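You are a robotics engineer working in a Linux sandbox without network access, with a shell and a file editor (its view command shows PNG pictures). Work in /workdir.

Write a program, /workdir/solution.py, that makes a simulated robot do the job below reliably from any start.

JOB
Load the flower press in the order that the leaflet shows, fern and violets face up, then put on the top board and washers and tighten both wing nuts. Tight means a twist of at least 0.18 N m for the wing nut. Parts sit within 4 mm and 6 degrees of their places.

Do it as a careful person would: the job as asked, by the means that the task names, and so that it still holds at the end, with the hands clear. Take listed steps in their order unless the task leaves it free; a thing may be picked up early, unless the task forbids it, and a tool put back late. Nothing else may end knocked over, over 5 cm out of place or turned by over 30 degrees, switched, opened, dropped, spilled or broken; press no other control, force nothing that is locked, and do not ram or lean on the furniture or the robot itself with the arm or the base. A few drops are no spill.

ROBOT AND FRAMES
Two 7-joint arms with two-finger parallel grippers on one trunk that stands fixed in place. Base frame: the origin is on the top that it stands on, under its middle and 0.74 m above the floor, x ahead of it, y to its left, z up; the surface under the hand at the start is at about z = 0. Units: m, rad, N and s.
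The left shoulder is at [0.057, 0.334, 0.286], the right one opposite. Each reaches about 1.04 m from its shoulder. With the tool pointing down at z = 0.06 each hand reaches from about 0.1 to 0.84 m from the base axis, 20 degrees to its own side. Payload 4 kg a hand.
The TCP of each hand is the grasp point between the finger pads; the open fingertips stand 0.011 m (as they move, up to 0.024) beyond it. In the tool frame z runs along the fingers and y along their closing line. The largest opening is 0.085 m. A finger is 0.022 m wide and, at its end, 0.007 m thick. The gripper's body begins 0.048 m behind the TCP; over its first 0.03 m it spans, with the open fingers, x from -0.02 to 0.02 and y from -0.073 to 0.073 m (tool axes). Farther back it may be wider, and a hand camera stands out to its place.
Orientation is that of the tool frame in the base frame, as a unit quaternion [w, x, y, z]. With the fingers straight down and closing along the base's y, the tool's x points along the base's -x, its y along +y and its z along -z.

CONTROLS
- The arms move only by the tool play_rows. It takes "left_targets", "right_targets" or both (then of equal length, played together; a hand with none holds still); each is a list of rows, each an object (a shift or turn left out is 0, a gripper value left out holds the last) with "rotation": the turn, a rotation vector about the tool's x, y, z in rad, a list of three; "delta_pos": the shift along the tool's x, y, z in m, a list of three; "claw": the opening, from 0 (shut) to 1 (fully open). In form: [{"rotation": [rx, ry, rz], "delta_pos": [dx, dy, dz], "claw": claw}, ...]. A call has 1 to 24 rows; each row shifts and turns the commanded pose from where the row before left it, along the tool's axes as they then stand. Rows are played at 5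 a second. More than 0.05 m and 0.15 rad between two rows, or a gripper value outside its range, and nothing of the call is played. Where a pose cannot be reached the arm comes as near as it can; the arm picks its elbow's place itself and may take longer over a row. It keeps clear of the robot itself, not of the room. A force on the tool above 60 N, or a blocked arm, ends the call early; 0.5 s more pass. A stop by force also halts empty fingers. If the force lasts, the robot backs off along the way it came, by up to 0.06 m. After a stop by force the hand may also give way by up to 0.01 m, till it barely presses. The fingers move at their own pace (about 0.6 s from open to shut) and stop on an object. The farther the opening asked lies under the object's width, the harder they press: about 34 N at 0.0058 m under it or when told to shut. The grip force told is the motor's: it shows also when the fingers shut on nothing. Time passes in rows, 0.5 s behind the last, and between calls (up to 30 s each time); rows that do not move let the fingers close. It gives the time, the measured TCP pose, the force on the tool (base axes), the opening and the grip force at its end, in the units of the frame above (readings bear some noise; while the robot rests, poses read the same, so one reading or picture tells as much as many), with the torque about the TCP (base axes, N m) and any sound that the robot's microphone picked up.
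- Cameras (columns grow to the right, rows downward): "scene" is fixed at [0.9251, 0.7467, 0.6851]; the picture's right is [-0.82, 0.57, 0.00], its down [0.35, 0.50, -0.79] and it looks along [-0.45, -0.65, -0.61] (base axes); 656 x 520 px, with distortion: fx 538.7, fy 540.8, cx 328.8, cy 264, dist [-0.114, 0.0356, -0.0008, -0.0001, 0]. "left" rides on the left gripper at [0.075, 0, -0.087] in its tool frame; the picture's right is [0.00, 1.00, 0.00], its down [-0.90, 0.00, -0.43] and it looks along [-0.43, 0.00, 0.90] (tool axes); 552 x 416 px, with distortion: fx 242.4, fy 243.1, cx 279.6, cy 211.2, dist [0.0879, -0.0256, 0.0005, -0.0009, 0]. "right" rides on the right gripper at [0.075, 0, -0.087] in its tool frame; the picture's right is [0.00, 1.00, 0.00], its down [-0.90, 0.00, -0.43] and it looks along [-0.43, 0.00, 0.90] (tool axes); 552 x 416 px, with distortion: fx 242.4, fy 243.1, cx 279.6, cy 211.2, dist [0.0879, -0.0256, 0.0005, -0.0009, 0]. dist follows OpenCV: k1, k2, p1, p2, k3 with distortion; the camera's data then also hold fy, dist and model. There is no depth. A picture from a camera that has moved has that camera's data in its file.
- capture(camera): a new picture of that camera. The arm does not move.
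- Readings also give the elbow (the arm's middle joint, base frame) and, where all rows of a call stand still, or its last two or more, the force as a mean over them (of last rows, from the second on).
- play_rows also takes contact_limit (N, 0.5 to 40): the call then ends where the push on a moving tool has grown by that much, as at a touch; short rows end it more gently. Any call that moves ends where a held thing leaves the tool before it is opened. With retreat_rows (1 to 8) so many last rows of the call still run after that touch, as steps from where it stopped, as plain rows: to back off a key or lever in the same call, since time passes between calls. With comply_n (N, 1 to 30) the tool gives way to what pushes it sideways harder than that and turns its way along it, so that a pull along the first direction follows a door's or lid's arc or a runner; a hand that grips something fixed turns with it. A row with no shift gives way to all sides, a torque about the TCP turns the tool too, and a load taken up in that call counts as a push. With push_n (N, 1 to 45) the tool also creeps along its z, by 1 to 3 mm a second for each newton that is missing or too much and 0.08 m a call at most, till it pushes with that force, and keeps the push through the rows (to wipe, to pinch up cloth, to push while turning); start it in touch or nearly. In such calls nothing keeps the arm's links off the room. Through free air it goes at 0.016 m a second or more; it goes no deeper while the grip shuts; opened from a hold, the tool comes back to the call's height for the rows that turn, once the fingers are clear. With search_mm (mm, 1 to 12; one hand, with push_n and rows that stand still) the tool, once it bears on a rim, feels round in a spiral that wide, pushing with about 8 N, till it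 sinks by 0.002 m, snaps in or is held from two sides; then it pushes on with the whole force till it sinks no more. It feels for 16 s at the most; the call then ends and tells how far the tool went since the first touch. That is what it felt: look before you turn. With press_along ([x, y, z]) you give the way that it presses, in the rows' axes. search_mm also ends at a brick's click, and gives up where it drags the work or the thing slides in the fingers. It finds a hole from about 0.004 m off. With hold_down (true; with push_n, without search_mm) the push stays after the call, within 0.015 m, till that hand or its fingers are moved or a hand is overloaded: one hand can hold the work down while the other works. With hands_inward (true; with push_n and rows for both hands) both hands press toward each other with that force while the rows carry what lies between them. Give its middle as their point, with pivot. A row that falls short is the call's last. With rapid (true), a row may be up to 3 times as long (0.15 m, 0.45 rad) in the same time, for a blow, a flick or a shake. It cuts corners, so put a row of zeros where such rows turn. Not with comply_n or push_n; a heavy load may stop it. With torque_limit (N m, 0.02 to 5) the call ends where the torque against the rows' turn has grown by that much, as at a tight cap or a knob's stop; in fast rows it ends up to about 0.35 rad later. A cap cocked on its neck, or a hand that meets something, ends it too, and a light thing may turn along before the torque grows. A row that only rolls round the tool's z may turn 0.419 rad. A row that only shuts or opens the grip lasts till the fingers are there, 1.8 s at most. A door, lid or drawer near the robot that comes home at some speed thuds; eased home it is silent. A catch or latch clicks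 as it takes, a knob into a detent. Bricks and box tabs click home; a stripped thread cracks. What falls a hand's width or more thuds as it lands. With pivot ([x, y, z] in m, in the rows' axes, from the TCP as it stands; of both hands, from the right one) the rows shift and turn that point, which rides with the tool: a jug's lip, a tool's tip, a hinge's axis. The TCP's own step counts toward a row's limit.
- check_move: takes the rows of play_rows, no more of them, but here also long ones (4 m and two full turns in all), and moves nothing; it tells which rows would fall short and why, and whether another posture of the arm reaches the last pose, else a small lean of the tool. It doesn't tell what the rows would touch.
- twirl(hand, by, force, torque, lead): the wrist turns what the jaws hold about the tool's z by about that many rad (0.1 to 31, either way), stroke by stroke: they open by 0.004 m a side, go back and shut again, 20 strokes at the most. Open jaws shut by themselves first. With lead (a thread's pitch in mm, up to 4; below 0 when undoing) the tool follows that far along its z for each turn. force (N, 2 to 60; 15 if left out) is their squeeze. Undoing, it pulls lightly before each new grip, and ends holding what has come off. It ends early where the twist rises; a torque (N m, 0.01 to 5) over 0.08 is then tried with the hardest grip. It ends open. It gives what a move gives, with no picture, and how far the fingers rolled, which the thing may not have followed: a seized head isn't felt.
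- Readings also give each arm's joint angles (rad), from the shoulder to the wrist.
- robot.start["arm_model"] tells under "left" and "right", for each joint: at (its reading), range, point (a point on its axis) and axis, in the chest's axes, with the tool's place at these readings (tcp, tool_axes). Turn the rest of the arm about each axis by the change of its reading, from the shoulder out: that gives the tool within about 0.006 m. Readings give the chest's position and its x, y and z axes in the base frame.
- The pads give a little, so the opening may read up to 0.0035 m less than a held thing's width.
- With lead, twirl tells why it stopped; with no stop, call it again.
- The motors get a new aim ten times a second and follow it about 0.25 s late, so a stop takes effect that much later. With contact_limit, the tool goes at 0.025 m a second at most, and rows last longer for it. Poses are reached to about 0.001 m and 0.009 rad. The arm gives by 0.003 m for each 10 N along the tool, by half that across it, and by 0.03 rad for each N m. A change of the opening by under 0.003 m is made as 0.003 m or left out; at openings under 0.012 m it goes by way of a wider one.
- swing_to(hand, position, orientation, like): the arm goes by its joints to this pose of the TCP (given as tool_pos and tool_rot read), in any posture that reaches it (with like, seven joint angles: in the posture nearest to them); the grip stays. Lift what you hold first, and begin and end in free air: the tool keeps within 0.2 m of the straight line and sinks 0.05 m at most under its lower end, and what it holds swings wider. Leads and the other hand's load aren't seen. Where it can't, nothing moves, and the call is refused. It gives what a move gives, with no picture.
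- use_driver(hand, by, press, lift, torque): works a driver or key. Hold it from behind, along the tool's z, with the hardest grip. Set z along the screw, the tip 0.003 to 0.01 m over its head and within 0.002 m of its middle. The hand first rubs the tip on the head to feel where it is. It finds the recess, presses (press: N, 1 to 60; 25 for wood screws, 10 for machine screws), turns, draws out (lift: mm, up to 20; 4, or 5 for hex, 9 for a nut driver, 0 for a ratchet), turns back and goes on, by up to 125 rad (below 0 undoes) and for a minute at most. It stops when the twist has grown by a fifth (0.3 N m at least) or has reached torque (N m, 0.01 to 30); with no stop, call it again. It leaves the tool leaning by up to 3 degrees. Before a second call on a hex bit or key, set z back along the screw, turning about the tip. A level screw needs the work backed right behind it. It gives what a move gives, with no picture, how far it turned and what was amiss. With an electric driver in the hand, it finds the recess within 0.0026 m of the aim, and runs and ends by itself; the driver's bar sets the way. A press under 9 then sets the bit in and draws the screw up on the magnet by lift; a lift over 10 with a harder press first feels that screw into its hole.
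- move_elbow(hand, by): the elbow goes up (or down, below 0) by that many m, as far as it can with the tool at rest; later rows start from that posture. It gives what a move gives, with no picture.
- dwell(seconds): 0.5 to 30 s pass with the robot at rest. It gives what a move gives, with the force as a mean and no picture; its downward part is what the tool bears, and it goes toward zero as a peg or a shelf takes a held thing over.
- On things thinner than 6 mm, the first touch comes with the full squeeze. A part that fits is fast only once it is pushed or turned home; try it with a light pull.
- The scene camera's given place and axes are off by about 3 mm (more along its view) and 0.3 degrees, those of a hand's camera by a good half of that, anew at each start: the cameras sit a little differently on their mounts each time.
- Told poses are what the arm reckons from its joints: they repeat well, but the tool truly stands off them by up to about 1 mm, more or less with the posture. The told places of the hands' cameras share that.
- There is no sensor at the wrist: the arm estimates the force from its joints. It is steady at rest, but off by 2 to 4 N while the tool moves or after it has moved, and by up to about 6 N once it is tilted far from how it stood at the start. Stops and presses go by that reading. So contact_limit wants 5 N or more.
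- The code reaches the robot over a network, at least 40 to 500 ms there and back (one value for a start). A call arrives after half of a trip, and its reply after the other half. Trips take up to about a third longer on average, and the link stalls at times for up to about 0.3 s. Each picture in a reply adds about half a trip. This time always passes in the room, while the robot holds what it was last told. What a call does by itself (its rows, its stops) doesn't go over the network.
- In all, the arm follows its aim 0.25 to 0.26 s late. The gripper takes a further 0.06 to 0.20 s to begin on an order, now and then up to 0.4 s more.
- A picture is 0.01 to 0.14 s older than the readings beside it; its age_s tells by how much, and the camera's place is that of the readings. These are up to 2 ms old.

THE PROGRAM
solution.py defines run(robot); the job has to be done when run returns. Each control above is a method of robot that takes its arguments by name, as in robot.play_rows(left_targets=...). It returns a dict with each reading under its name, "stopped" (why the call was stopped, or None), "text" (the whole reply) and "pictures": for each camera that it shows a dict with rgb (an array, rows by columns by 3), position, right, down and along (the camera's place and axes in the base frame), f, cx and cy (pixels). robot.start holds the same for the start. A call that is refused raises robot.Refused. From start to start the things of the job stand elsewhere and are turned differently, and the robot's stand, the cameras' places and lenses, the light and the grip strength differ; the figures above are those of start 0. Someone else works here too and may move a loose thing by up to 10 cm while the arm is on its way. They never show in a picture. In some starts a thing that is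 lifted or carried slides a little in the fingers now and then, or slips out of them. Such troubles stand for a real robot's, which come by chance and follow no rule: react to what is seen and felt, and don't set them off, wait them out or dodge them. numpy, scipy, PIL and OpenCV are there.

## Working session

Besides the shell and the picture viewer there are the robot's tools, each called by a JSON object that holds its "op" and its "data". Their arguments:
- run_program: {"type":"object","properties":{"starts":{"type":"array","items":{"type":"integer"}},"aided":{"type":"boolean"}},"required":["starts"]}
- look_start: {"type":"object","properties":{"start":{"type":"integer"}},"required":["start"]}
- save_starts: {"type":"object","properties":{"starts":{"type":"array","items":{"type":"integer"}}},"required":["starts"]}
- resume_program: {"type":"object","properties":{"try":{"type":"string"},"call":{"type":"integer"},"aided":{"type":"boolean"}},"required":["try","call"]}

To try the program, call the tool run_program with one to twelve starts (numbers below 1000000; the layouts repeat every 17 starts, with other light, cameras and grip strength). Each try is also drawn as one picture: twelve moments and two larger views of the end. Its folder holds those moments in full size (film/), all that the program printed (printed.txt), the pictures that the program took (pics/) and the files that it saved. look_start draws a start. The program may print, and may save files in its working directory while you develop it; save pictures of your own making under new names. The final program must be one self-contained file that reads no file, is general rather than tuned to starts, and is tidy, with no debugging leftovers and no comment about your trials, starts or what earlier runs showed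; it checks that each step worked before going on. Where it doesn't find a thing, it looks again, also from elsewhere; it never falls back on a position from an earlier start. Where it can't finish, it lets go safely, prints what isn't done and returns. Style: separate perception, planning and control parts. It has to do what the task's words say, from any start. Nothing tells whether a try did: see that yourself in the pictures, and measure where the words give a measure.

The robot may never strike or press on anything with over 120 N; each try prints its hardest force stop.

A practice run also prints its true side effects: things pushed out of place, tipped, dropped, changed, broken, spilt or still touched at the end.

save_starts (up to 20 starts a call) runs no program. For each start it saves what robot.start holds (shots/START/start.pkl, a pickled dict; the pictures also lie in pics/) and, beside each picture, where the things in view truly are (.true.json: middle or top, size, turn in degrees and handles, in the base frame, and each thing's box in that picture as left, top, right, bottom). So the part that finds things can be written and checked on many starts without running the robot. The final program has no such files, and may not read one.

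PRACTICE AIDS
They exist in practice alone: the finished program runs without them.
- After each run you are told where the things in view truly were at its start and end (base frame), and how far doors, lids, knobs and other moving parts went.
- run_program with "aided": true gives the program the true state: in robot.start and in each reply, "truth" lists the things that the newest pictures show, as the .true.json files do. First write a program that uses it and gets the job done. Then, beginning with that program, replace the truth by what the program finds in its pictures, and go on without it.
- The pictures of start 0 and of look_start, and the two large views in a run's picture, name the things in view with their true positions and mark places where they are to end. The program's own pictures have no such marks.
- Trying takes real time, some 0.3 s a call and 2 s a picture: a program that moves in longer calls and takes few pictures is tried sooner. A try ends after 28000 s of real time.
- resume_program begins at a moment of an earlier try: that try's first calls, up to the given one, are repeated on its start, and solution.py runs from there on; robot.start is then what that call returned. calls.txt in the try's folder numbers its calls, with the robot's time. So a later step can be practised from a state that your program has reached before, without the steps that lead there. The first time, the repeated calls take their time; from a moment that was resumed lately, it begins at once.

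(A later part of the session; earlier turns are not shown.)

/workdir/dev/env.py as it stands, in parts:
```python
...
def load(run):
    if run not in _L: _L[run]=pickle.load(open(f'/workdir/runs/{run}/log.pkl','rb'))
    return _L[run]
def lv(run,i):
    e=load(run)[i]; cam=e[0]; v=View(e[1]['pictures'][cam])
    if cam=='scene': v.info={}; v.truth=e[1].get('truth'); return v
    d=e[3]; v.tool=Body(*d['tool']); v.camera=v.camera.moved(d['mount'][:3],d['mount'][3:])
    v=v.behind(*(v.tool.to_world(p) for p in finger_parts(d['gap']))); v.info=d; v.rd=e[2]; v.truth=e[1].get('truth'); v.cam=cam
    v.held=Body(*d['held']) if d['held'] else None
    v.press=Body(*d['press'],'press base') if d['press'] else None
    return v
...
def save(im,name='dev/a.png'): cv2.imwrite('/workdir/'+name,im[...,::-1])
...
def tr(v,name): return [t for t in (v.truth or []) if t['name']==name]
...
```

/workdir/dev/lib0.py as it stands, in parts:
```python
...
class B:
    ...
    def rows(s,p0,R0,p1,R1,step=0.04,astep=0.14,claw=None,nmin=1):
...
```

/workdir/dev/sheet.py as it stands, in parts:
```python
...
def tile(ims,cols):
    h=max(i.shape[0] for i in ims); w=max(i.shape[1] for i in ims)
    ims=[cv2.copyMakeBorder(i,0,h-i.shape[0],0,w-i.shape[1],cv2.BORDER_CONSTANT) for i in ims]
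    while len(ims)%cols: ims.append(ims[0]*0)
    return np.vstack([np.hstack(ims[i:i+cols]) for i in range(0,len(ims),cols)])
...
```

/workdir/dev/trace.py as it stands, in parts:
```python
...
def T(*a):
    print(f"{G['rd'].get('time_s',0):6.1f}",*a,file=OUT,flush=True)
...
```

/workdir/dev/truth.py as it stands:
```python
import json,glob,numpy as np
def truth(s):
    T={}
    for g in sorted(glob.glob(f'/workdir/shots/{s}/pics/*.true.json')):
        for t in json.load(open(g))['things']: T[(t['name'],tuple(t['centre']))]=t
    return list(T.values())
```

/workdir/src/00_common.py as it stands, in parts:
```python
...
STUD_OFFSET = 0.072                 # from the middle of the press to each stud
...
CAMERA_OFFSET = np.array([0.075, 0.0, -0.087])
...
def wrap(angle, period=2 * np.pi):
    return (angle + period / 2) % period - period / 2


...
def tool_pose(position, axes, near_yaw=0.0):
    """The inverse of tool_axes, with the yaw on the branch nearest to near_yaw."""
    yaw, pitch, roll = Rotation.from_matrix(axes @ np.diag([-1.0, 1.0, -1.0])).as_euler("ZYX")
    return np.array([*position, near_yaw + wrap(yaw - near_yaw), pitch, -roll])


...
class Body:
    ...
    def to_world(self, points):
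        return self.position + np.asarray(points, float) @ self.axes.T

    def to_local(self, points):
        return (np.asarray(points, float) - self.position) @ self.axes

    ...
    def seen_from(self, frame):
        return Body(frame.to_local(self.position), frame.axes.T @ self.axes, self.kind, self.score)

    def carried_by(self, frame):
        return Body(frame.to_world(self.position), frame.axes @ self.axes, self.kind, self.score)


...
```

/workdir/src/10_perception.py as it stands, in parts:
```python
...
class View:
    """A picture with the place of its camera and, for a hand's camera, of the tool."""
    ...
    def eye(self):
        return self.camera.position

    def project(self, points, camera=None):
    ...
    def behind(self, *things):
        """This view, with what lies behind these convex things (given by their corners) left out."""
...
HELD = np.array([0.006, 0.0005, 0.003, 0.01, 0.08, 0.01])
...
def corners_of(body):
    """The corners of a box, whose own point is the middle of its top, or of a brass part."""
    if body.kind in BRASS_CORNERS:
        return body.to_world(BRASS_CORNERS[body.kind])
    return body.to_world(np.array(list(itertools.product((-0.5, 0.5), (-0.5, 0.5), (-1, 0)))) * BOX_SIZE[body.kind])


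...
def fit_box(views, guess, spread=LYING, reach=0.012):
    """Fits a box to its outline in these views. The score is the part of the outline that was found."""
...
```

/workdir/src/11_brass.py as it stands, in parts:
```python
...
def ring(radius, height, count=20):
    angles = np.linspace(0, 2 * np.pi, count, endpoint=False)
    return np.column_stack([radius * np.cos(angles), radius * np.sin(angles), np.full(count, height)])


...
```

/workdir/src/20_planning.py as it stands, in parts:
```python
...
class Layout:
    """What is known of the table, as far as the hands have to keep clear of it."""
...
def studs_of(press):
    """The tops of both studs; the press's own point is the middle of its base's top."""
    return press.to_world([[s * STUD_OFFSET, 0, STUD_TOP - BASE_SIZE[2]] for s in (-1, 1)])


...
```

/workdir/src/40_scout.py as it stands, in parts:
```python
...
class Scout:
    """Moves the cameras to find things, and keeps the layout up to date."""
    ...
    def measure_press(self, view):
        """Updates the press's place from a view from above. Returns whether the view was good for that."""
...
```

{"op": "run_program", "data": {"starts": [5,3,0,8], "aided": true}}

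```text
start 5: the program ran to its end; ended at 368 s after 257 calls; force stops 0; side effects: none; picture: runs/013_start5/film.png
truly, at the start (base frame, m): press base middle [0.418, -0.006, 0.032], turned 112.0 degrees; vent card middle [0.353, -0.261, 0.016], turned 43.0 degrees; fern blotter middle [0.599, 0.203, 0.015], turned 48.0 degrees; cover blotter middle [0.242, -0.141, 0.015], turned 43.0 degrees; vent card middle [0.186, -0.08, 0.016], turned 43.0 degrees; violet blotter middle [0.298, -0.201, 0.015], turned 43.0 degrees; cover blotter middle [0.722, 0.094, 0.015], turned 48.0 degrees; vent card middle [0.66, 0.149, 0.016], turned 48.0 degrees; top board middle [0.538, 0.258, 0.02], turned 48.0 degrees; washer middle [0.144, -0.233, 0.015], turned 43.0 degrees; washer middle [0.689, 0.303, 0.015], turned 48.0 degrees; wing nut middle [0.199, -0.291, 0.016], turned 133.0 degrees; wing nut middle [0.749, 0.249, 0.016], turned 138.0 degrees; right sheet rack middle [0.647, 0.195, 0.009], turned 48.0 degrees; flower press leaflet middle [0.227, 0.2, 0.133], turned 42.0 degrees; left sheet rack middle [0.251, -0.188, 0.009], turned 43.0 degrees
truly, at the end (base frame, m): press base middle [0.419, -0.009, 0.032], turned 112.0 degrees; vent card middle [0.42, -0.01, 0.035], turned 112.0 degrees; fern blotter middle [0.419, -0.01, 0.024], turned -68.0 degrees; cover blotter middle [0.417, -0.008, 0.026], turned 112.0 degrees; vent card middle [0.419, -0.01, 0.021], turned 112.0 degrees; violet blotter middle [0.419, -0.01, 0.031], turned 112.0 degrees; cover blotter middle [0.418, -0.01, 0.032], turned 112.0 degrees; vent card middle [0.419, -0.01, 0.028], turned -68.0 degrees; top board middle [0.42, -0.01, 0.042], turned -68.0 degrees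; washer middle [0.144, -0.233, 0.015], turned 43.0 degrees; washer middle [0.689, 0.303, 0.015], turned 48.0 degrees; wing nut middle [0.199, -0.291, 0.016], turned 133.0 degrees; wing nut middle [0.749, 0.249, 0.016], turned 138.0 degrees
Trouble: the top board does not lie flat on the stack.
Trouble: no arm can get there.
Trouble: no arm can get there.
do
    self.persist(self.load_layer, kind)
    ~~~~~~~~~~~~^^^^^^^^^^^^^^^^^^^^^^^
  File "solution.py", line 1982, in persist
    raise Trouble("it did not work")
<run_path>.Trouble: it did not work

robot time 367.8 cpu 10 pics 54

start 3: the program ran to its end; ended at 531 s after 444 calls; force stops 0; side effects: flower top is still touched; picture: runs/013_start3/film.png
truly, at the start (base frame, m): press base middle [0.45, -0.02, 0.032], turned 90.0 degrees; vent card middle [0.598, -0.289, 0.016], turned 80.0 degrees; fern blotter middle [0.431, 0.245, 0.015], turned 96.0 degrees; cover blotter middle [0.437, -0.26, 0.015], turned 80.0 degrees; vent card middle [0.356, -0.246, 0.016], turned 80.0 degrees; violet blotter middle [0.518, -0.274, 0.015], turned 80.0 degrees; cover blotter middle [0.595, 0.263, 0.015], turned 96.0 degrees; vent card middle [0.513, 0.254, 0.016], turned 96.0 degrees; top board middle [0.35, 0.237, 0.02], turned 96.0 degrees; washer middle [0.414, -0.392, 0.015], turned 80.0 degrees; washer middle [0.418, 0.379, 0.015], turned 96.0 degrees; wing nut middle [0.515, -0.401, 0.013], turned 78.0 degrees; wing nut middle [0.497, 0.387, 0.016], turned -174.0 degrees; right sheet rack middle [0.469, 0.276, 0.009], turned 96.0 degrees; left sheet rack middle [0.473, -0.293, 0.009], turned 80.0 degrees; flower press leaflet middle [0.17, -0.014, 0.133], turned 92.0 degrees
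truly, at the end (base frame, m): press base middle [0.458, -0.021, 0.032], turned 90.0 degrees; vent card middle [0.457, -0.02, 0.035], turned 90.0 degrees; fern blotter middle [0.457, -0.021, 0.024], turned 90.0 degrees; cover blotter middle [0.458, -0.02, 0.033], turned 90.0 degrees; vent card middle [0.457, -0.021, 0.021], turned -90.0 degrees; violet blotter middle [0.458, -0.022, 0.031], turned 90.0 degrees; cover blotter middle [0.458, -0.021, 0.026], turned 90.0 degrees; vent card middle [0.457, -0.021, 0.028], turned 90.0 degrees; top board middle [0.458, -0.019, 0.074], turned 90.0 degrees; washer middle [0.415, -0.392, 0.015], turned 80.0 degrees; washer middle [0.418, 0.379, 0.015], turned 96.0 degrees; wing nut middle [0.516, -0.399, 0.013], turned 78.0 degrees; wing nut middle [0.497, 0.387, 0.016], turned -174.0 degrees; left sheet rack middle [0.473, -0.293, 0.009], turned 80.0 degrees; flower press leaflet middle [0.17, -0.014, 0.133], turned 92.0 degrees; right sheet rack middle [0.469, 0.276, 0.009], turned 96.0 degrees
Trouble: the top board does not go over the studs.
Trouble: the top board does not go over the studs.
Trouble: the top board does not go over the studs.
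do
    self.persist(self.load_layer, kind)
    ~~~~~~~~~~~~^^^^^^^^^^^^^^^^^^^^^^^
  File "solution.py", line 1982, in persist
    raise Trouble("it did not work")
<run_path>.Trouble: it did not work

robot time 531.2 cpu 12 pics 101

start 0: the program ran to its end; ended at 502 s after 480 calls; force stops 0; side effects: flower top is still touched; picture: runs/013_start0/film.png
truly, at the start (base frame, m): press base middle [0.45, 0.08, 0.032], turned 90.0 degrees; vent card middle [0.584, -0.146, 0.016], turned 92.0 degrees; fern blotter middle [0.439, 0.335, 0.015], turned 97.0 degrees; cover blotter middle [0.42, -0.152, 0.015], turned 92.0 degrees; vent card middle [0.338, -0.156, 0.016], turned 92.0 degrees; violet blotter middle [0.502, -0.149, 0.015], turned 92.0 degrees; cover blotter middle [0.601, 0.356, 0.015], turned 97.0 degrees; vent card middle [0.52, 0.345, 0.016], turned 97.0 degrees; top board middle [0.357, 0.324, 0.02], turned 97.0 degrees; washer middle [0.426, -0.286, 0.015], turned 92.0 degrees; washer middle [0.422, 0.468, 0.015], turned 97.0 degrees; wing nut middle [0.496, -0.302, 0.013], turned 64.0 degrees; wing nut middle [0.502, 0.478, 0.016], turned -173.0 degrees; left sheet rack middle [0.462, -0.177, 0.009], turned 92.0 degrees; right sheet rack middle [0.476, 0.366, 0.009], turned 97.0 degrees; flower press leaflet middle [0.175, -0.016, 0.133], turned 92.0 degrees
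truly, at the end (base frame, m): press base middle [0.454, 0.076, 0.032], turned 89.0 degrees; vent card middle [0.454, 0.076, 0.035], turned 89.0 degrees; fern blotter middle [0.454, 0.076, 0.024], turned 90.0 degrees; cover blotter middle [0.454, 0.076, 0.033], turned -91.0 degrees; vent card middle [0.454, 0.077, 0.021], turned -90.0 degrees; violet blotter middle [0.455, 0.076, 0.031], turned 89.0 degrees; cover blotter middle [0.453, 0.076, 0.026], turned 90.0 degrees; vent card middle [0.454, 0.076, 0.028], turned 89.0 degrees; top board middle [0.455, 0.08, 0.074], turned 89.0 degrees; washer middle [0.426, -0.286, 0.015], turned 92.0 degrees; washer middle [0.422, 0.468, 0.015], turned 97.0 degrees; wing nut middle [0.495, -0.305, 0.012], turned 64.0 degrees; wing nut middle [0.502, 0.478, 0.016], turned -173.0 degrees; left sheet rack middle [0.462, -0.177, 0.009], turned 92.0 degrees; flower press leaflet middle [0.175, -0.016, 0.133], turned 92.0 degrees; right sheet rack middle [0.476, 0.366, 0.009], turned 97.0 degrees
Trouble: the cover blotter slipped out of the left hand.
Trouble: the top board does not go over the studs.
Trouble: the top board does not go over the studs.
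Trouble: the top board does not go over the studs.
do
    self.persist(self.load_layer, kind)
    ~~~~~~~~~~~~^^^^^^^^^^^^^^^^^^^^^^^
  File "solution.py", line 1982, in persist
    raise Trouble("it did not work")
<run_path>.Trouble: it did not work

robot time 502.2 cpu 13 pics 109

start 8: the program ran to its end; ended at 367 s after 327 calls; force stops 0; side effects: none; picture: runs/013_start8/film.png
truly, at the start (base frame, m): press base middle [0.426, -0.018, 0.032], turned 110.0 degrees; vent card middle [0.374, -0.245, 0.016], turned 45.0 degrees; fern blotter middle [0.604, 0.223, 0.015], turned 40.0 degrees; cover blotter middle [0.258, -0.129, 0.015], turned 45.0 degrees; vent card middle [0.2, -0.071, 0.016], turned 45.0 degrees; violet blotter middle [0.316, -0.187, 0.015], turned 45.0 degrees; cover blotter middle [0.71, 0.097, 0.015], turned 40.0 degrees; vent card middle [0.657, 0.16, 0.016], turned 40.0 degrees; top board middle [0.552, 0.286, 0.02], turned 40.0 degrees; washer middle [0.164, -0.225, 0.015], turned 45.0 degrees; washer middle [0.707, 0.308, 0.015], turned 40.0 degrees; wing nut middle [0.215, -0.327, 0.007], turned -93.0 degrees; wing nut middle [0.759, 0.247, 0.016], turned 130.0 degrees; flower press leaflet middle [0.274, 0.24, 0.133], turned 45.0 degrees; left sheet rack middle [0.269, -0.177, 0.009], turned 45.0 degrees; right sheet rack middle [0.651, 0.208, 0.009], turned 40.0 degrees
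truly, at the end (base frame, m): press base middle [0.428, -0.016, 0.032], turned 109.0 degrees; vent card middle [0.428, -0.017, 0.035], turned 109.0 degrees; fern blotter middle [0.428, -0.017, 0.024], turned -71.0 degrees; cover blotter middle [0.428, -0.016, 0.026], turned 109.0 degrees; vent card middle [0.427, -0.018, 0.021], turned -71.0 degrees; violet blotter middle [0.428, -0.016, 0.031], turned 110.0 degrees; cover blotter middle [0.428, -0.016, 0.032], turned 109.0 degrees; vent card middle [0.429, -0.017, 0.028], turned 109.0 degrees; top board middle [0.427, -0.017, 0.042], turned -70.0 degrees; washer middle [0.164, -0.225, 0.015], turned 45.0 degrees; washer middle [0.707, 0.308, 0.015], turned 40.0 degrees; wing nut middle [0.215, -0.327, 0.007], turned -93.0 degrees; wing nut middle [0.759, 0.247, 0.016], turned 130.0 degrees
Trouble: the top board does not go over the studs.
Trouble: the top board does not lie flat on the stack.
Trouble: no arm can get there.
do
    self.persist(self.load_layer, kind)
    ~~~~~~~~~~~~^^^^^^^^^^^^^^^^^^^^^^^
  File "solution.py", line 1982, in persist
    raise Trouble("it did not work")
<run_path>.Trouble: it did not work

robot time 366.6 cpu 11 pics 73
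```

```bash
cd /workdir; cat > dev/pl.py <<'EOF'
import sys,re
for run in sys.argv[1:]:
    print('==',run); n=0
    for l in open(f'/workdir/runs/{run}/trace.txt'):
        if ' measure_press' in l: print('   ',l.strip()[:110])
        if ' lift ' in l: print(l.strip()[:90])
        if ' lower ' in l and float(re.search(r'\[ *\S+ +\S+ +(\S+?) *\]',l).group(1))>36 : print('      ',l.strip()[:130])
        if '!!' in l: print(l.strip()[:120])
EOF
python3 dev/pl.py 013_start3 | head -64
```

```text
== 013_start3
65.8 lift  -> None <vent card [-0.3  0.  13.7] y-179.9 t179.9 s1.00>
    69.5 measure_press V6 -> True <press base [450.  -20.3  20. ] y90.1 t0.0 s1.00>
       79.2 lower left [449.6 -20.8  41. ][-90.1   0.8  -0. ] -> 0.0006 err [-0.3  0.2  0.6][ 0.3 -0.2  0.1] F[0.8, -0.4, 2.0]
    83.5 measure_press V9 -> True <press base [450.3 -20.   20. ] y90.0 t0.0 s1.00>
95.4 lift  -> None <fern blotter [ 0.1  0.  14.8] y0.2 t179.8 s1.00>
    99.0 measure_press V11 -> True <press base [449.9 -20.4  20. ] y90.0 t0.0 s1.00>
       109.4 lower left [449.7 -20.8  44.8][-89.9  -0.3   0.2] -> -0.0004 err [-0.4 -0.  -0.4][-0.1 -0.  -0.1] F[0.2, 0.2, 0.9]
    113.8 measure_press V14 -> True <press base [450.1 -20.1  20. ] y89.9 t0.0 s1.00>
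128.8 lift  -> None <cover blotter [-0.3  0.  14.7] y0.4 t179.7 s1.00>
    132.4 measure_press V16 -> True <press base [450.1 -20.2  20. ] y90.0 t0.0 s1.00>
       141.6 lower left [449.9 -20.1  46.8][-89.8  -0.2   0.2] -> -0.0000 err [ 0.3 -0.3 -0. ][ 0.1 -0.1 -0.3] F[-0.4, 1.0, 1.7]
    145.4 measure_press V19 -> True <press base [450.2 -19.9  20. ] y90.0 t0.0 s0.92>
158.9 lift  -> None <vent card [-0.2  0.  13.8] y0.1 t179.6 s1.00>
    162.5 measure_press V21 -> True <press base [450.  -20.1  20. ] y90.0 t0.0 s1.00>
       171.5 lower left [449.7 -20.5  47.8][-90.1   0.3  -0.3] -> -0.0001 err [ 0.3  0.1 -0.1][ 0.3  0.1 -0.3] F[1.2, 0.9, 2.8]
    175.2 measure_press V24 -> True <press base [450.1 -20.2  20. ] y90.0 t0.0 s1.00>
193.3 lift  -> None <violet blotter [-0.4  0.  14.6] y-180.0 t179.8 s1.00>
    196.9 measure_press V26 -> True <press base [451.4 -20.4  20. ] y89.8 t0.0 s1.00>
       207.1 lower right [452.3 -20.3  50.8][89.9  0.2  0.2] -> -0.0002 err [-0.3  0.1 -0.2][-0.2  0.1 -0.1] F[1.0, 1.1, 3.9]
    210.7 measure_press V29 -> True <press base [452.  -19.7  20. ] y89.6 t0.0 s1.00>
222.1 lift  -> None <cover blotter [ 0.1  0.  14.4] y-179.8 t179.9 s1.00>
    225.7 measure_press V31 -> True <press base [452.2 -20.5  20. ] y89.7 t0.0 s1.00>
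       235.1 lower right [453.1 -20.3  52.3][89.7 -0.1  0.3] -> 0.0271 err [-0.3  0.4 27.1][-0.1 -0.  -0. ] F[0.2, 1.1, 2.5]
       241.3 lower right [453.1 -21.5  52.3][89.7  0.3  0.2] -> 0.0279 err [ 0.6  0.1 27.9][-0.1  0.3  0.1] F[0.7, 0.2, 3.5]
       249.8 lower right [453.1 -18.9  52.3][89.7  0.5  0.2] -> -0.0002 err [-0.2 -0.3 -0.2][ 0.1 -0.1 -0.2] F[-0.9, 0.4, 3.8]
    253.5 measure_press V38 -> True <press base [453.  -19.7  20. ] y89.7 t0.0 s1.00>
268.8 lift  -> None <vent card [-0.7  0.  13.6] y-179.8 t179.6 s1.00>
    273.1 measure_press V40 -> True <press base [453.  -20.4  20. ] y89.7 t0.0 s1.00>
       282.6 lower right [453.8 -20.7  55.6][89.9  0.7  0.5] -> 0.0245 err [ 0.3  0.4 24.5][-0.1 -0.5  0.3] F[0.2, -0.2, 2.8]
       287.5 lower right [453.7 -22.   55.8][89.9  0.8  0.7] -> 0.0243 err [ 0.1  0.4 24.3][-0.1  0.1 -0.3] F[-1.3, 1.7, 3.8]
       293.7 lower right [453.7 -19.1  55.6][89.9  1.1  1. ] -> -0.0005 err [-0.3 -0.2 -0.5][0.1 0.1 0.6] F[1.1, 0.8, 2.6]
    297.3 measure_press V47 -> True <press base [453.8 -19.8  20. ] y89.8 t0.0 s1.00>
313.3 lift  -> None <top board [-11.8   0.    3.6] y-179.7 t179.9 s0.82>
    316.4 measure_press V50 -> True <press base [453.3 -20.3  20. ] y89.9 t0.0 s1.00>
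       327.2 lower right [454.1 -32.9  53.1][89.9 -0.3  0.5] -> 0.0010 err [0.4 0.5 1. ][ 0.3 -0.  -0.3] F[0.3, -1.2, 5.3]
       333.6 lower right [454.1 -34.2  53. ][89.9 -0.4  0.5] -> 0.0013 err [0.4 0.3 1.3][-0.2  0.   0.1] F[-0.1, -0.4, 4.8]
       340.4 lower right [454.1 -31.7  53. ][89.9 -0.5  0.5] -> 0.0012 err [0.4 0.6 1.2][-0.   0.1 -0.1] F[-0.7, 0.2, 4.6]
       347.1 lower right [452.9 -33.   53. ][89.9 -0.4  0.8] -> 0.0013 err [1.  0.6 1.3][-0.1  0.  -0. ] F[-0.1, 1.0, 6.6]
       354.1 lower right [455.1 -33.   52.6][89.9 -0.4  0.8] -> 0.0266 err [ 0.4 -0.6 26.6][-0.1  0.  -0.1] F[1.1, 0.8, 1.1]
       359.1 lower right [454.  -35.5  52.6][89.9 -0.5  0.9] -> 0.0278 err [ 0.1  0.4 27.8][-0.   0.   0.2] F[-0.3, 0.4, 3.1]
       364.2 lower right [454.  -30.5  52.7][89.9 -0.6  1. ] -> 0.0277 err [ 0.1  0.6 27.7][-0.  -0.2 -0.3] F[0.2, -0.6, 2.2]
365.5 !! load_layer False top board Trouble the top board does not go over the studs
    378.9 measure_press V66 -> True <press base [455.2 -20.   20. ] y89.9 t0.0 s1.00>
    378.9 measure_press V66 -> False <press base [455.2 -20.   20. ] y89.9 t0.0 s1.00>
391.3 lift  -> None <top board [-11.6   0.    3.4] y179.7 t180.0 s1.00>
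    395.1 measure_press V68 -> True <press base [455.  -20.3  20. ] y89.9 t0.0 s1.00>
       406.1 lower right [455.9 -32.2  53.5][89.7  0.1  0.3] -> 0.0009 err [0.  0.7 0.9][-0.   0.2 -0. ] F[0.0, 1.4, 5.4]
       412.5 lower right [455.8 -33.5  53.5][89.7  0.   0.5] -> 0.0007 err [ 0.3 -0.3  0.7][ 0.   0.1 -0.1] F[0.3, 0.5, 5.9]
       421.0 lower right [455.7 -31.   53.4][89.7 -0.   0.9] -> 0.0011 err [-0.7  0.1  1.1][0.4 0.  0. ] F[0.0, 1.3, 6.1]
       427.6 lower right [454.6 -32.2  53.4][89.8  0.   1. ] -> 0.0012 err [0.4 0.4 1.2][-0.2  0.1 -0.2] F[0.1, 0.0, 6.0]
       434.7 lower right [456.8 -32.2  53.4][89.7  0.   0.9] -> 0.0011 err [-0.1  0.7  1.1][-0.1  0.1 -0.1] F[0.6, -0.5, 5.0]
       439.7 lower right [455.7 -34.8  53.4][89.8  0.   1. ] -> 0.0277 err [ 0.4 -0.2 27.7][-0.2 -0.   0. ] F[0.4, 1.3, 2.5]
       446.5 lower right [455.7 -29.7  53.5][89.8 -0.   1. ] -> 0.0274 err [ 0.3 -0.1 27.4][-0.2  0.   0. ] F[1.5, 0.5, 3.1]
447.8 !! load_layer True top board Trouble the top board does not go over the studs
    461.6 measure_press V84 -> True <press base [458.2 -20.6  20. ] y89.7 t0.0 s0.86>
    461.6 measure_press V84 -> False <press base [458.2 -20.6  20. ] y89.7 t0.0 s0.86>
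476.3 lift  -> None <top board [-12.3   0.    3.8] y-179.9 t180.0 s1.00>
    480.7 measure_press V86 -> True <press base [458.  -21.1  20. ] y89.8 t0.0 s1.00>
       489.6 lower right [458.7 -33.7  53.4][89.8 -0.3  0.5] -> 0.0009 err [0.3 0.2 0.9][-0.2 -0.  -0. ] F[-0.2, 0.9, 5.0]
       496.0 lower right [458.7 -35.1  53.3][89.8 -0.5  0.5] -> 0.0009 err [0.7 0.6 0.9][-0.2  0.1 -0.1] F[-0.4, 0.0, 4.6]
       504.5 lower right [458.7 -32.5  53.3][89.8 -0.5  0.6] -> 0.0009 err [0.3 0.  0.9][0.2 0.1 0. ] F[-0.8, 0.4, 6.7]
       512.9 lower right [457.5 -33.8  53.2][89.8 -0.5  0.8] -> 0.0011 err [-0.   0.1  1.1][-0.2 -0.  -0.3] F[-0.2, 1.0, 5.7]
       518.9 lower right [459.7 -33.9  53.3][89.8 -0.5  0.8] -> 0.0268 err [-0.2  0.5 26.8][ 0.   0.4 -0. ] F[-0.5, 1.6, 1.3]
```

```bash
cd /workdir; grep -n -A7 "327.2 lower" runs/013_start3/trace.txt | cut -c1-170; cat > /tmp/a.py <<'EOF'
import sys; sys.path.insert(0,'/workdir/dev')
from env import *
for run in ('013_start0','013_start3','013_start5','013_start8'):
    L=load(run); rows={}
    for i,e in enumerate(L):
        if len(e)<4 or not e[3]['press']: continue
        v=lv(run,i); z=v.tool.position[2]; yaw=round(np.degrees(tool_pose(v.tool.position,v.tool.axes)[3])/10)*10
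        lay=Layout(press=v.press,stack=list(v.info['stack']))
        if v.held and v.held.kind!='top board':
            b=fit_box([v],v.held.carried_by(v.tool),HELD); t=min(tr(v,b.kind),key=lambda t:np.linalg.norm(t['centre']-b.position),default=None)
            if t and z>0.08: rows.setdefault((e[0],'held',yaw,z>0.12),[]).append([*(b.position[:2]-t['centre'][:2])*1000,b.seen_from(v.tool).position[1]*1000])
            v=v.behind(corners_of(b))
        t=tr(v,'press base')
        if t and i>4 and z>0.11 and np.linalg.norm(v.tool.position[:2]-v.press.position[:2])<0.08 and len(lay.stack)<7:
            if not v.held: lay.stack.append('vent card')
            if Scout(None,[],lay).measure_press(v): rows.setdefault((e[0],'press',yaw,z>0.12),[]).append([*(lay.press.position[:2]-t[0]['centre'][:2])*1000,0])
    print(run,[l.strip()[16:] for l in open(f'/workdir/runs/{run}/trace.txt') if 'calibrate' in l])
    for k in sorted(rows): print('  ',k,len(rows[k]),np.mean(rows[k],0))
EOF
python3 /tmp/a.py
```

```text
150: 327.2 lower right [454.1 -32.9  53.1][89.9 -0.3  0.5] -> 0.0010 err [0.4 0.5 1. ][ 0.3 -0.  -0.3] F[0.3, -1.2, 5.3]
151- 327.2 watch_held right -> (V52,0.0056) <top board [-13.2   1.7  -1.3] y-179.9 t179.0 s0.84> p-0.4
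152- 329.4 watch_held right -> (V53,0.0054) <top board [-12.6   0.8   3.8] y-180.0 t180.0 s0.86> p-0.4
153- 330.7 settle right [454.1 -34.2  84.7][89.9 -0.4  0.5] -> None err [0.4 0.2 0.2][ 0.2 -0.2  0.1]
154- 333.6 lower right [454.1 -34.2  53. ][89.9 -0.4  0.5] -> 0.0013 err [0.4 0.3 1.3][-0.2  0.   0.1] F[-0.1, -0.4, 4.8]
155- 333.6 watch_held right -> (V54,0.0077) <top board [-12.7   1.7  -0.5] y-180.0 t179.1 s0.77> p1.5
156- 336.1 watch_held right -> (V55,0.0078) <top board [-12.7   0.8   3.8] y-180.0 t180.0 s0.82> p-0.5
157- 337.5 settle right [454.1 -31.7  84.7][89.9 -0.5  0.5] -> None err [ 0.3 -0.  -0.2][ 0.1 -0.   0. ]
013_start0 ['eft -> None [ 0.3  1.   3.7 -0.7 -0.1 -0.1]', 'ight -> None [-0.4 -0.3  0.7 -0.1 -0.3 -0. ]']
   ('left', 'held', -90, np.False_) 4 [-0.36  0.43 -0.22]
   ('left', 'held', 180, np.True_) 4 [-0.18  0.4  -0.06]
   ('left', 'press', -90, np.False_) 5 [-0.66  0.04  0.  ]
   ('left', 'press', 160, np.False_) 1 [-0.21 -0.55  0.  ]
   ('left', 'press', 180, np.True_) 4 [-0.55 -0.35  0.  ]
   ('right', 'held', -180, np.True_) 1 [1.44 0.29 0.88]
   ('right', 'held', 90, np.False_) 9 [0.93 0.42 0.86]
   ('right', 'held', 180, np.True_) 2 [1.02 0.59 0.74]
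   ('right', 'press', -180, np.True_) 1 [1.32 0.6  0.  ]
   ('right', 'press', 90, np.False_) 3 [0.81 0.27 0.  ]
   ('right', 'press', 180, np.True_) 2 [0.86 0.34 0.  ]
013_start3 ['eft -> None [-0.4  0.6 -0.8 -0.4 -0.4 -0.1]', 'ight -> None [ 0.6  0.7 -1.5  0.8  0.3  0. ]']
   ('left', 'held', -180, np.True_) 3 [-0.58 -0.3   0.23]
   ('left', 'held', -90, np.False_) 4 [ 0.19 -0.18  0.25]
   ('left', 'held', 180, np.True_) 1 [-0.69 -0.25  0.21]
   ('left', 'press', -180, np.True_) 3 [-0.02 -0.25  0.  ]
   ('left', 'press', -90, np.False_) 4 [ 0.16 -0.05  0.  ]
   ('left', 'press', 180, np.True_) 1 [ 0.05 -0.3   0.  ]
   ('right', 'held', 90, np.False_) 8 [1.53 0.08 0.95]
   ('right', 'held', 180, np.True_) 3 [ 1.88 -0.05  0.77]
   ('right', 'press', 90, np.False_) 3 [1.93 0.27 0.  ]
   ('right', 'press', 180, np.True_) 3 [ 1.86 -0.41  0.  ]
013_start5 ['eft -> None [-0.8 -0.6  0.8 -0.1 -0.1 -0. ]', 'ight -> None [-0.5  0.7 -5.1  0.9 -0.3 -0. ]']
   ('left', 'held', -160, np.True_) 2 [ 0.47 -1.14  0.03]
   ('left', 'held', 20, np.True_) 5 [0.09 0.01 0.1 ]
   ('left', 'held', 110, np.False_) 9 [-0.1  -0.79  0.08]
   ('left', 'press', -160, np.True_) 2 [ 0.86 -0.59  0.  ]
   ('left', 'press', 20, np.True_) 5 [ 0.02 -0.82  0.  ]
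   ('left', 'press', 110, np.False_) 7 [ 0.37 -0.81  0.  ]
013_start8 ['eft -> None [ 0.9 -0.5 -0.   0.4  0.7  0.3]', 'ight -> None [ 1.2  1.2 -7.9  0.2  0.7  0.1]']
   ('left', 'held', -160, np.True_) 1 [0.49 0.03 0.52]
   ('left', 'held', 20, np.True_) 5 [-0.08  0.56  0.48]
   ('left', 'held', 110, np.False_) 6 [-0.15  0.03  0.56]
   ('left', 'press', -160, np.True_) 1 [ 0.34 -0.12  0.  ]
   ('left', 'press', 20, np.True_) 5 [0.13 0.3  0.  ]
   ('left', 'press', 110, np.False_) 6 [0.07 0.22 0.  ]
   ('right', 'held', -160, np.True_) 1 [-1.03 -0.45 -0.48]
   ('right', 'held', 110, np.False_) 2 [-0.7   0.12 -0.88]
   ('right', 'press', -160, np.True_) 1 [-0.73 -0.23  0.  ]
   ('right', 'press', 110, np.False_) 1 [-0.69 -0.76  0.  ]
```

```bash
cd /workdir; sed -n '/222.1 lift/,/253.5/p' runs/013_start3/trace.txt | grep -v "play_rows" | cut -c1-150; cat > /tmp/a.py <<'EOF'
import sys; sys.path.insert(0,'/workdir/dev')
from env import *
ims=[]
for run,i in [('013_start3',j) for j in (32,33,35,36,37,41,42,44,45,46)]:
    v=lv(run,i); b=fit_box([v],v.held.carried_by(v.tool),HELD)
    row=[]
    for s in (1,-1):
        hs=[b.to_world([x*STUD_OFFSET,0,0]) for x in (1,-1)]; hs.sort(key=lambda h:-v.tool.to_local(h)[0]); h=hs[0 if s>0 else 1]
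        c=v.project(h); k=6; r=24; o=np.round(c).astype(int)-r
        im=cv2.resize(np.clip(v.rgb[o[1]:o[1]+2*r,o[0]:o[0]+2*r],0,255).astype(np.uint8),None,fx=k,fy=k,interpolation=cv2.INTER_CUBIC)
        st=min(studs_of(v.press),key=lambda p:np.linalg.norm(p-h))
        for pts,col in ((h+ring(0.004,0),(0,255,0)),(st+ring(0.0022,0),(255,0,0))):
            for p in v.project(pts): cv2.circle(im,tuple(((p-o+0.5)*k).astype(int).tolist()),1,col,-1)
        cv2.putText(im,str(i),(3,15),0,0.5,(0,0,255),1); row.append(im)
    ims.append(np.vstack(row))
save(tile(ims,5))
EOF
python3 /tmp/a.py
```

```text
 222.1 lift  -> None <cover blotter [ 0.1  0.  14.4] y-179.8 t179.9 s1.00>
 225.7 begin  -> Opt(right [377.  -19.3 150. ][179.6   0.    0. ] c0) 
 225.7 watch_held right -> (V31,0.0045) <cover blotter [ 0.4  0.6 12.9] y-179.6 t178.1 s0.87> p1.9
 225.7 measure_press V31 -> True <press base [452.2 -20.5  20. ] y89.7 t0.0 s1.00>
 230.3 watch_held right -> (V32,0.0048) <cover blotter [ 0.3  1.  14.6] y-179.9 t179.7 s0.97> p-0.1
 233.4 settle right [453.1 -20.3  85.6][89.7 -0.1  0.3] -> None err [ 0.4 -0.1  0.5][-0.1  0.1 -0.1]
 235.1 lower right [453.1 -20.3  52.3][89.7 -0.1  0.3] -> 0.0271 err [-0.3  0.4 27.1][-0.1 -0.  -0. ] F[0.2, 1.1, 2.5]
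 235.1 watch_held right -> (V33,0.0008) <cover blotter [ 0.2  1.  14.6] y-180.0 t180.0 s0.97> p0.4
 237.2 watch_held right -> (V34,0.0001) <cover blotter [ 0.2  1.  14.6] y-180.0 t179.3 s0.96> p0.3
 239.5 settle right [453.1 -21.5  85.7][89.7  0.3  0.2] -> None err [-0.1 -0.3 -0.2][-0.1  0.3  0.1]
 241.3 lower right [453.1 -21.5  52.3][89.7  0.3  0.2] -> 0.0279 err [ 0.6  0.1 27.9][-0.1  0.3  0.1] F[0.7, 0.2, 3.5]
 241.3 watch_held right -> (V35,0.0003) <cover blotter [ 0.2  1.  14.6] y-180.0 t179.1 s0.96> p0.5
 243.4 watch_held right -> (V36,0.0001) <cover blotter [ 0.2  1.  14.6] y-179.9 t178.7 s0.95> p0.4
 246.6 settle right [453.1 -18.9  85.6][89.7  0.5  0.2] -> None err [-0.4  0.3 -0.2][ 0.2 -0.4 -0.1]
 249.8 lower right [453.1 -18.9  52.3][89.7  0.5  0.2] -> -0.0002 err [-0.2 -0.3 -0.2][ 0.1 -0.1 -0.2] F[-0.9, 0.4, 3.8]
 249.8 watch_held right -> (V37,0.0008) <cover blotter [ 0.3  0.9 14.1] y-180.0 t178.8 s1.00> p0.6
 253.5 measure_press V38 -> True <press base [453.  -19.7  20. ] y89.7 t0.0 s1.00>
```

View /workdir/dev/a.png

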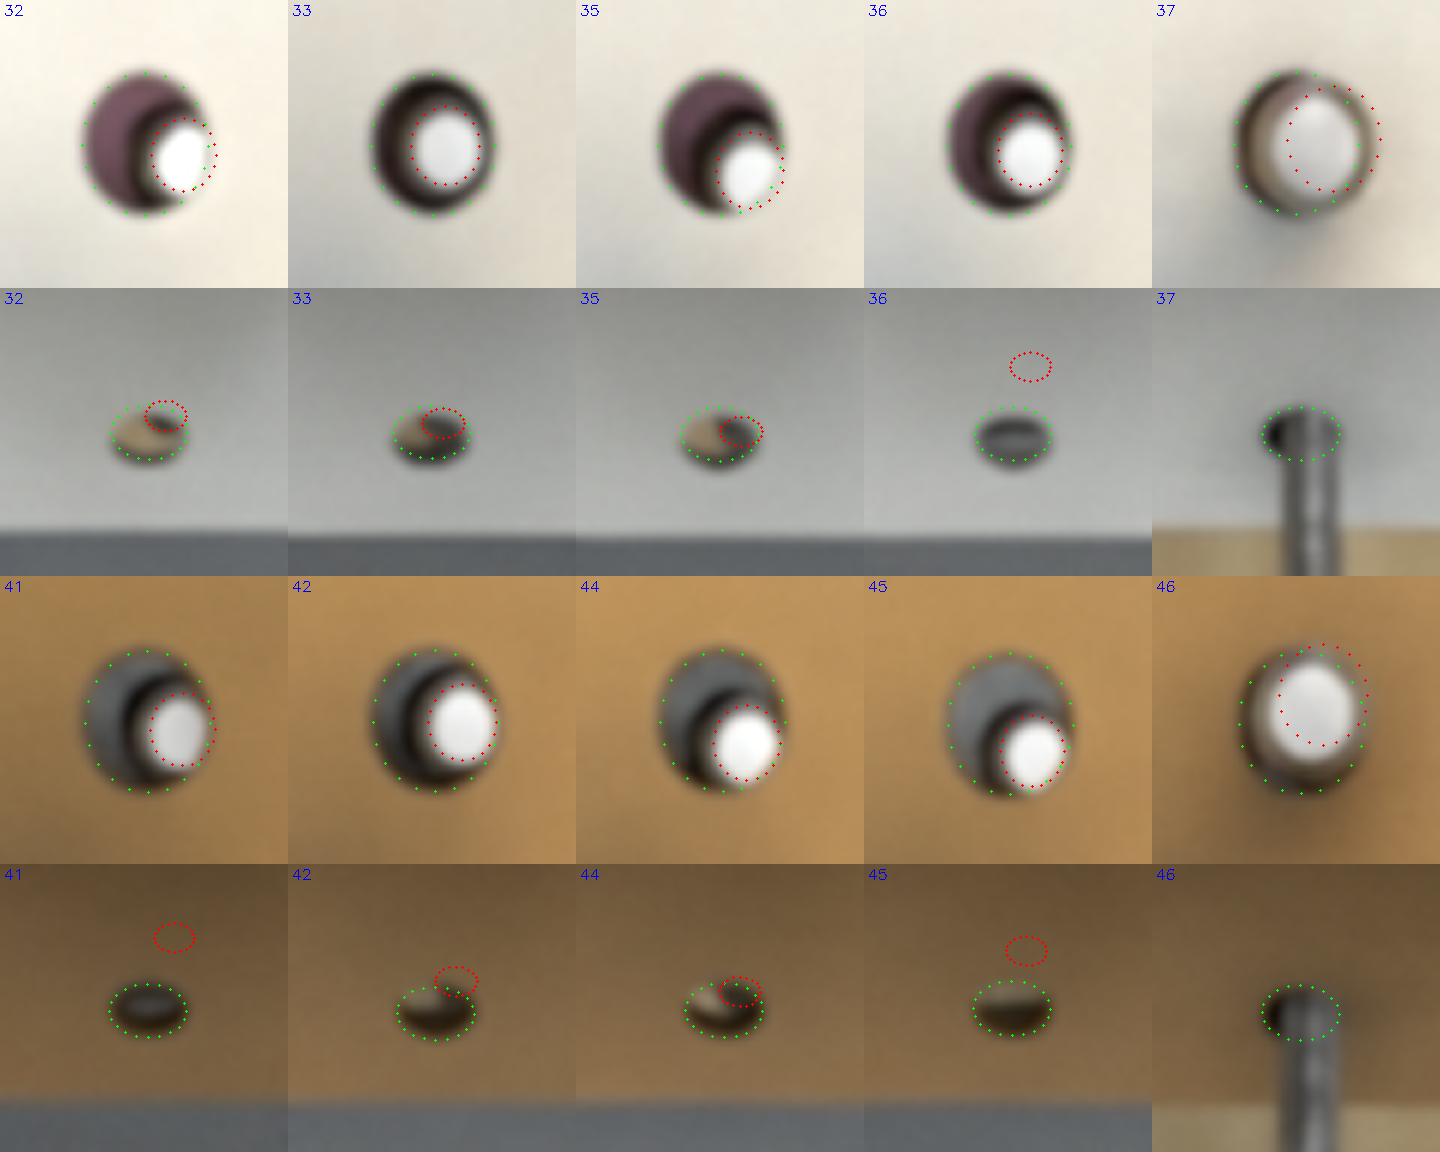

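```bash
cd /workdir; cat > /tmp/a.py <<'EOF'
import sys; sys.path.insert(0,'/workdir/dev')
from env import *
for run,i in [('013_start3',j) for j in (1,7,8,31,32,33,35,36,37,41,42,44,45,46)]:
    v=lv(run,i); c=v.cam; w,x,y,z=v.rd[c+'_tool_rot']; a=tool_pose(v.rd[c+'_tool_pos'],Rotation.from_quat([x,y,z,w]).as_matrix()); b=tool_pose(v.tool.position,v.tool.axes,a[3])
    r=load(run)[i][1]
    s=''
    if v.held:
        h=fit_box([v],v.held.carried_by(v.tool),HELD); s=(h.position-v.press.position)[:2]*1000, np.degrees(wrap(h.yaw-v.press.yaw,np.pi)).round(1)
    print(i,c,a[:3]*1000,(b-a)[:3]*1000,np.degrees(b-a)[3:],v.rd[c+'_tool_rot'],s)
print([k for k in r], r['text'][:300])
EOF
python3 /tmp/a.py
```

```text
1 left [454.2 -12.3 115.3] [ 0.5   1.06 -0.22] [-0.01 -0.02  0.16] [0.001, 0.708, -0.707, -0.001] 
7 left [449.4 -20.6  84.5] [-0.26 -0.09 -0.45] [-0.08  0.13 -0.03] [-0.003, 0.706, 0.708, 0.002] (array([-0.51,  0.03]), np.float64(0.2))
8 left [449.3 -20.6  41.6] [-0.38 -0.32 -0.41] [-0.08  0.02 -0.02] [-0.004, 0.706, 0.708, 0.003] (array([-0.9 , -0.15]), np.float64(-0.0))
31 right [377.7 -18.1 149.7] [ 2.21  0.86 -0.62] [-0.23  0.09  0.25] [0.002, 1.0, -0.005, 0.001] (array([-71.74,   1.9 ]), np.float64(89.2))
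32 right [453.8 -20.1  83. ] [ 1.33 -0.2   0.19] [-0.09  0.    0.29] [0.009, 0.708, -0.706, 0.012] (array([ 2.1 , -0.51]), np.float64(0.3))
33 right [452.8 -19.9  79.4] [ 1.26 -0.4  -0.4 ] [-0.06  0.05  0.1 ] [0.003, -0.705, 0.71, -0.001] (array([0.98, 0.  ]), np.float64(-0.2))
35 right [453.7 -21.4  80.2] [ 1.42 -0.17 -0.18] [-0.05 -0.07  0.16] [-0.002, -0.705, 0.71, -0.006] (array([ 2.07, -1.41]), np.float64(-0.2))
36 right [453.1 -20.6  85.9] [ 1.55 -0.09 -0.27] [-0.05 -0.05  0.19] [0.002, -0.705, 0.71, -0.001] (array([ 1.61, -0.35]), np.float64(-0.2))
37 right [452.9 -19.2  52.1] [ 2.04 -0.39 -0.47] [-0.1   0.08  0.2 ] [-0.002, -0.706, 0.708, -0.002] (array([1.87, 0.47]), np.float64(0.0))
41 right [454.6 -21.1  84.9] [ 1.69 -0.33  0.12] [0.04 0.04 0.15] [0.004, -0.705, 0.709, -0.004] (array([ 2.52, -0.57]), np.float64(-0.2))
42 right [454.1 -20.3  80.1] [ 1.53 -0.55 -0.28] [-0.07 -0.05  0.12] [0.004, -0.706, 0.708, -0.006] (array([ 1.92, -0.02]), np.float64(-0.1))
44 right [453.8 -21.6  80.1] [ 1.59 -0.25 -0.19] [0.01 0.01 0.18] [-0.003, -0.706, 0.708, -0.008] (array([ 1.6, -1.2]), np.float64(-0.0))
45 right [453.6 -21.7  85.4] [ 1.48 -0.28 -0.3 ] [-0.14  0.02  0.25] [-0.003, -0.707, 0.707, -0.012] (array([ 1.39, -1.6 ]), np.float64(-0.0))
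46 right [453.4 -19.3  55.1] [ 1.7   0.04 -0.27] [-0.12  0.01  0.11] [0.002, -0.707, 0.707, -0.017] (array([1.63, 1.38]), np.float64(0.1))
['stopped', 'text', 'taken', 'truth', 'pictures'] taken
```

```bash
cd /workdir; cat > /tmp/a.py <<'EOF'
import sys; sys.path.insert(0,'/workdir/dev')
from env import *
for run in ('013_start3','013_start0','013_start8'):
  for arm in ('left','right'):
    A=[];Y=[];Rr=[];rows=[]
    for i,e in enumerate(load(run)):
        if e[0]!=arm: continue
        v=View(e[1]['pictures'][arm]); w,x,y,z=e[2][arm+'_tool_rot']; R=Rotation.from_quat([x,y,z,w]).as_matrix(); p=np.array(e[2][arm+'_tool_pos'])
        d=v.eye-p; A.append(np.hstack([R,np.eye(3)])[:2][:,[0,1,3,4]]); Y.append((d-R@CAMERA_OFFSET)[:2]*1000)
        rows.append((i,p*1000,np.degrees(tool_pose(p,R)[3]).round(),(d-R@CAMERA_OFFSET)*1000,np.degrees(Rotation.from_matrix(R.T@v.camera.axes).as_euler('ZYX'))))
    s,res,*_=np.linalg.lstsq(np.vstack(A),np.concatenate(Y),rcond=None)
    print(run,arm,'tool-fixed',s[:2],'base-fixed',s[2:],'rms',np.sqrt(res/len(Y)/2))
    if run=='013_start3' and arm=='right':
        for r in rows[:16]: print('   ',*r)
e=load('013_start3')[31]; print({k:v for k,v in e[1]['pictures']['right'].items() if k!='rgb'})
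EOF
python3 /tmp/a.py
```

```text
013_start3 left tool-fixed [-0.08 -0.18] base-fixed [-0.29  0.11] rms [0.26]
013_start3 right tool-fixed [0.08 0.06] base-fixed [0.85 0.64] rms [0.24]
    3 [449.4 -21.  114.8] -90.0 [ 0.89  0.77 -0.12] [ 89.95   0.07 -25.55]
    4 [448.6 -20.3 113.8] 90.0 [ 0.81  0.18 -0.11] [ 89.95  -0.08 -25.62]
    25 [ 519.7 -272.4  114.2] 80.0 [0.68 0.05 0.55] [ 89.82  -0.12 -25.77]
    26 [375.1 -20.1 150.3] -180.0 [0.8  0.68 0.1 ] [ 90.09  -0.07 -25.48]
    27 [452.7 -20.5  85.1] 90.0 [0.67 0.38 0.37] [ 89.98  -0.07 -25.56]
    28 [452.  -20.2  50.6] 90.0 [1.05 0.13 0.08] [ 89.93  -0.01 -25.6 ]
    29 [451.7 -20.9 115. ] 90.0 [ 1.25  0.98 -0.01] [ 89.93  -0.02 -25.45]
    30 [ 439.5 -259.4  114.7] 80.0 [1.38 0.93 0.64] [ 89.99  -0.   -25.39]
    31 [377.7 -18.1 149.7] 179.0 [ 1.18 -0.3  -0.05] [ 90.14  -0.13 -25.45]
    32 [453.8 -20.1  83. ] 90.0 [0.27 0.68 0.61] [ 90.    -0.18 -25.54]
    33 [452.8 -19.9  79.4] 90.0 [0.52 0.54 0.12] [ 89.97   0.01 -25.5 ]
    34 [453.2 -20.3  85.6] 90.0 [0.77 0.64 0.36] [ 89.94  -0.12 -25.52]
    35 [453.7 -21.4  80.2] 90.0 [0.62 0.61 0.16] [ 89.96  -0.04 -25.61]
    36 [453.1 -20.6  85.9] 90.0 [0.7  0.72 0.11] [ 89.96  -0.07 -25.59]
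    37 [452.9 -19.2  52.1] 90.0 [1.11 0.61 0.08] [ 90.01  -0.08 -25.46]
    38 [452.5 -19.  115.5] 90.0 [0.93 0.93 0.38] [ 90.03  -0.03 -25.41]
013_start0 left tool-fixed [ 0.14 -0.12] base-fixed [-0.37 -0.1 ] rms [0.15]
013_start0 right tool-fixed [-0.01 -0.1 ] base-fixed [0.74 0.51] rms [0.23]
013_start8 left tool-fixed [ 0.15 -0.08] base-fixed [0.47 0.15] rms [0.26]
013_start8 right tool-fixed [-0.03 -0.06] base-fixed [-1.07 -0.92] rms [0.19]
{'position': array([ 0.45, -0.02,  0.24]), 'right': array([-0.01, -1.  ,  0.  ]), 'down': array([-0.9 ,  0.01,  0.43]), 'along': array([-0.43,  0.  , -0.9 ]), 'f': 242.4, 'cx': 279.6, 'cy': 211.2, 'fy': 243.1, 'dist': array([ 0.09, -0.03,  0.  , -0.  ,  0.  ]), 'model': 'radial', 'age_s': 0.037}
```

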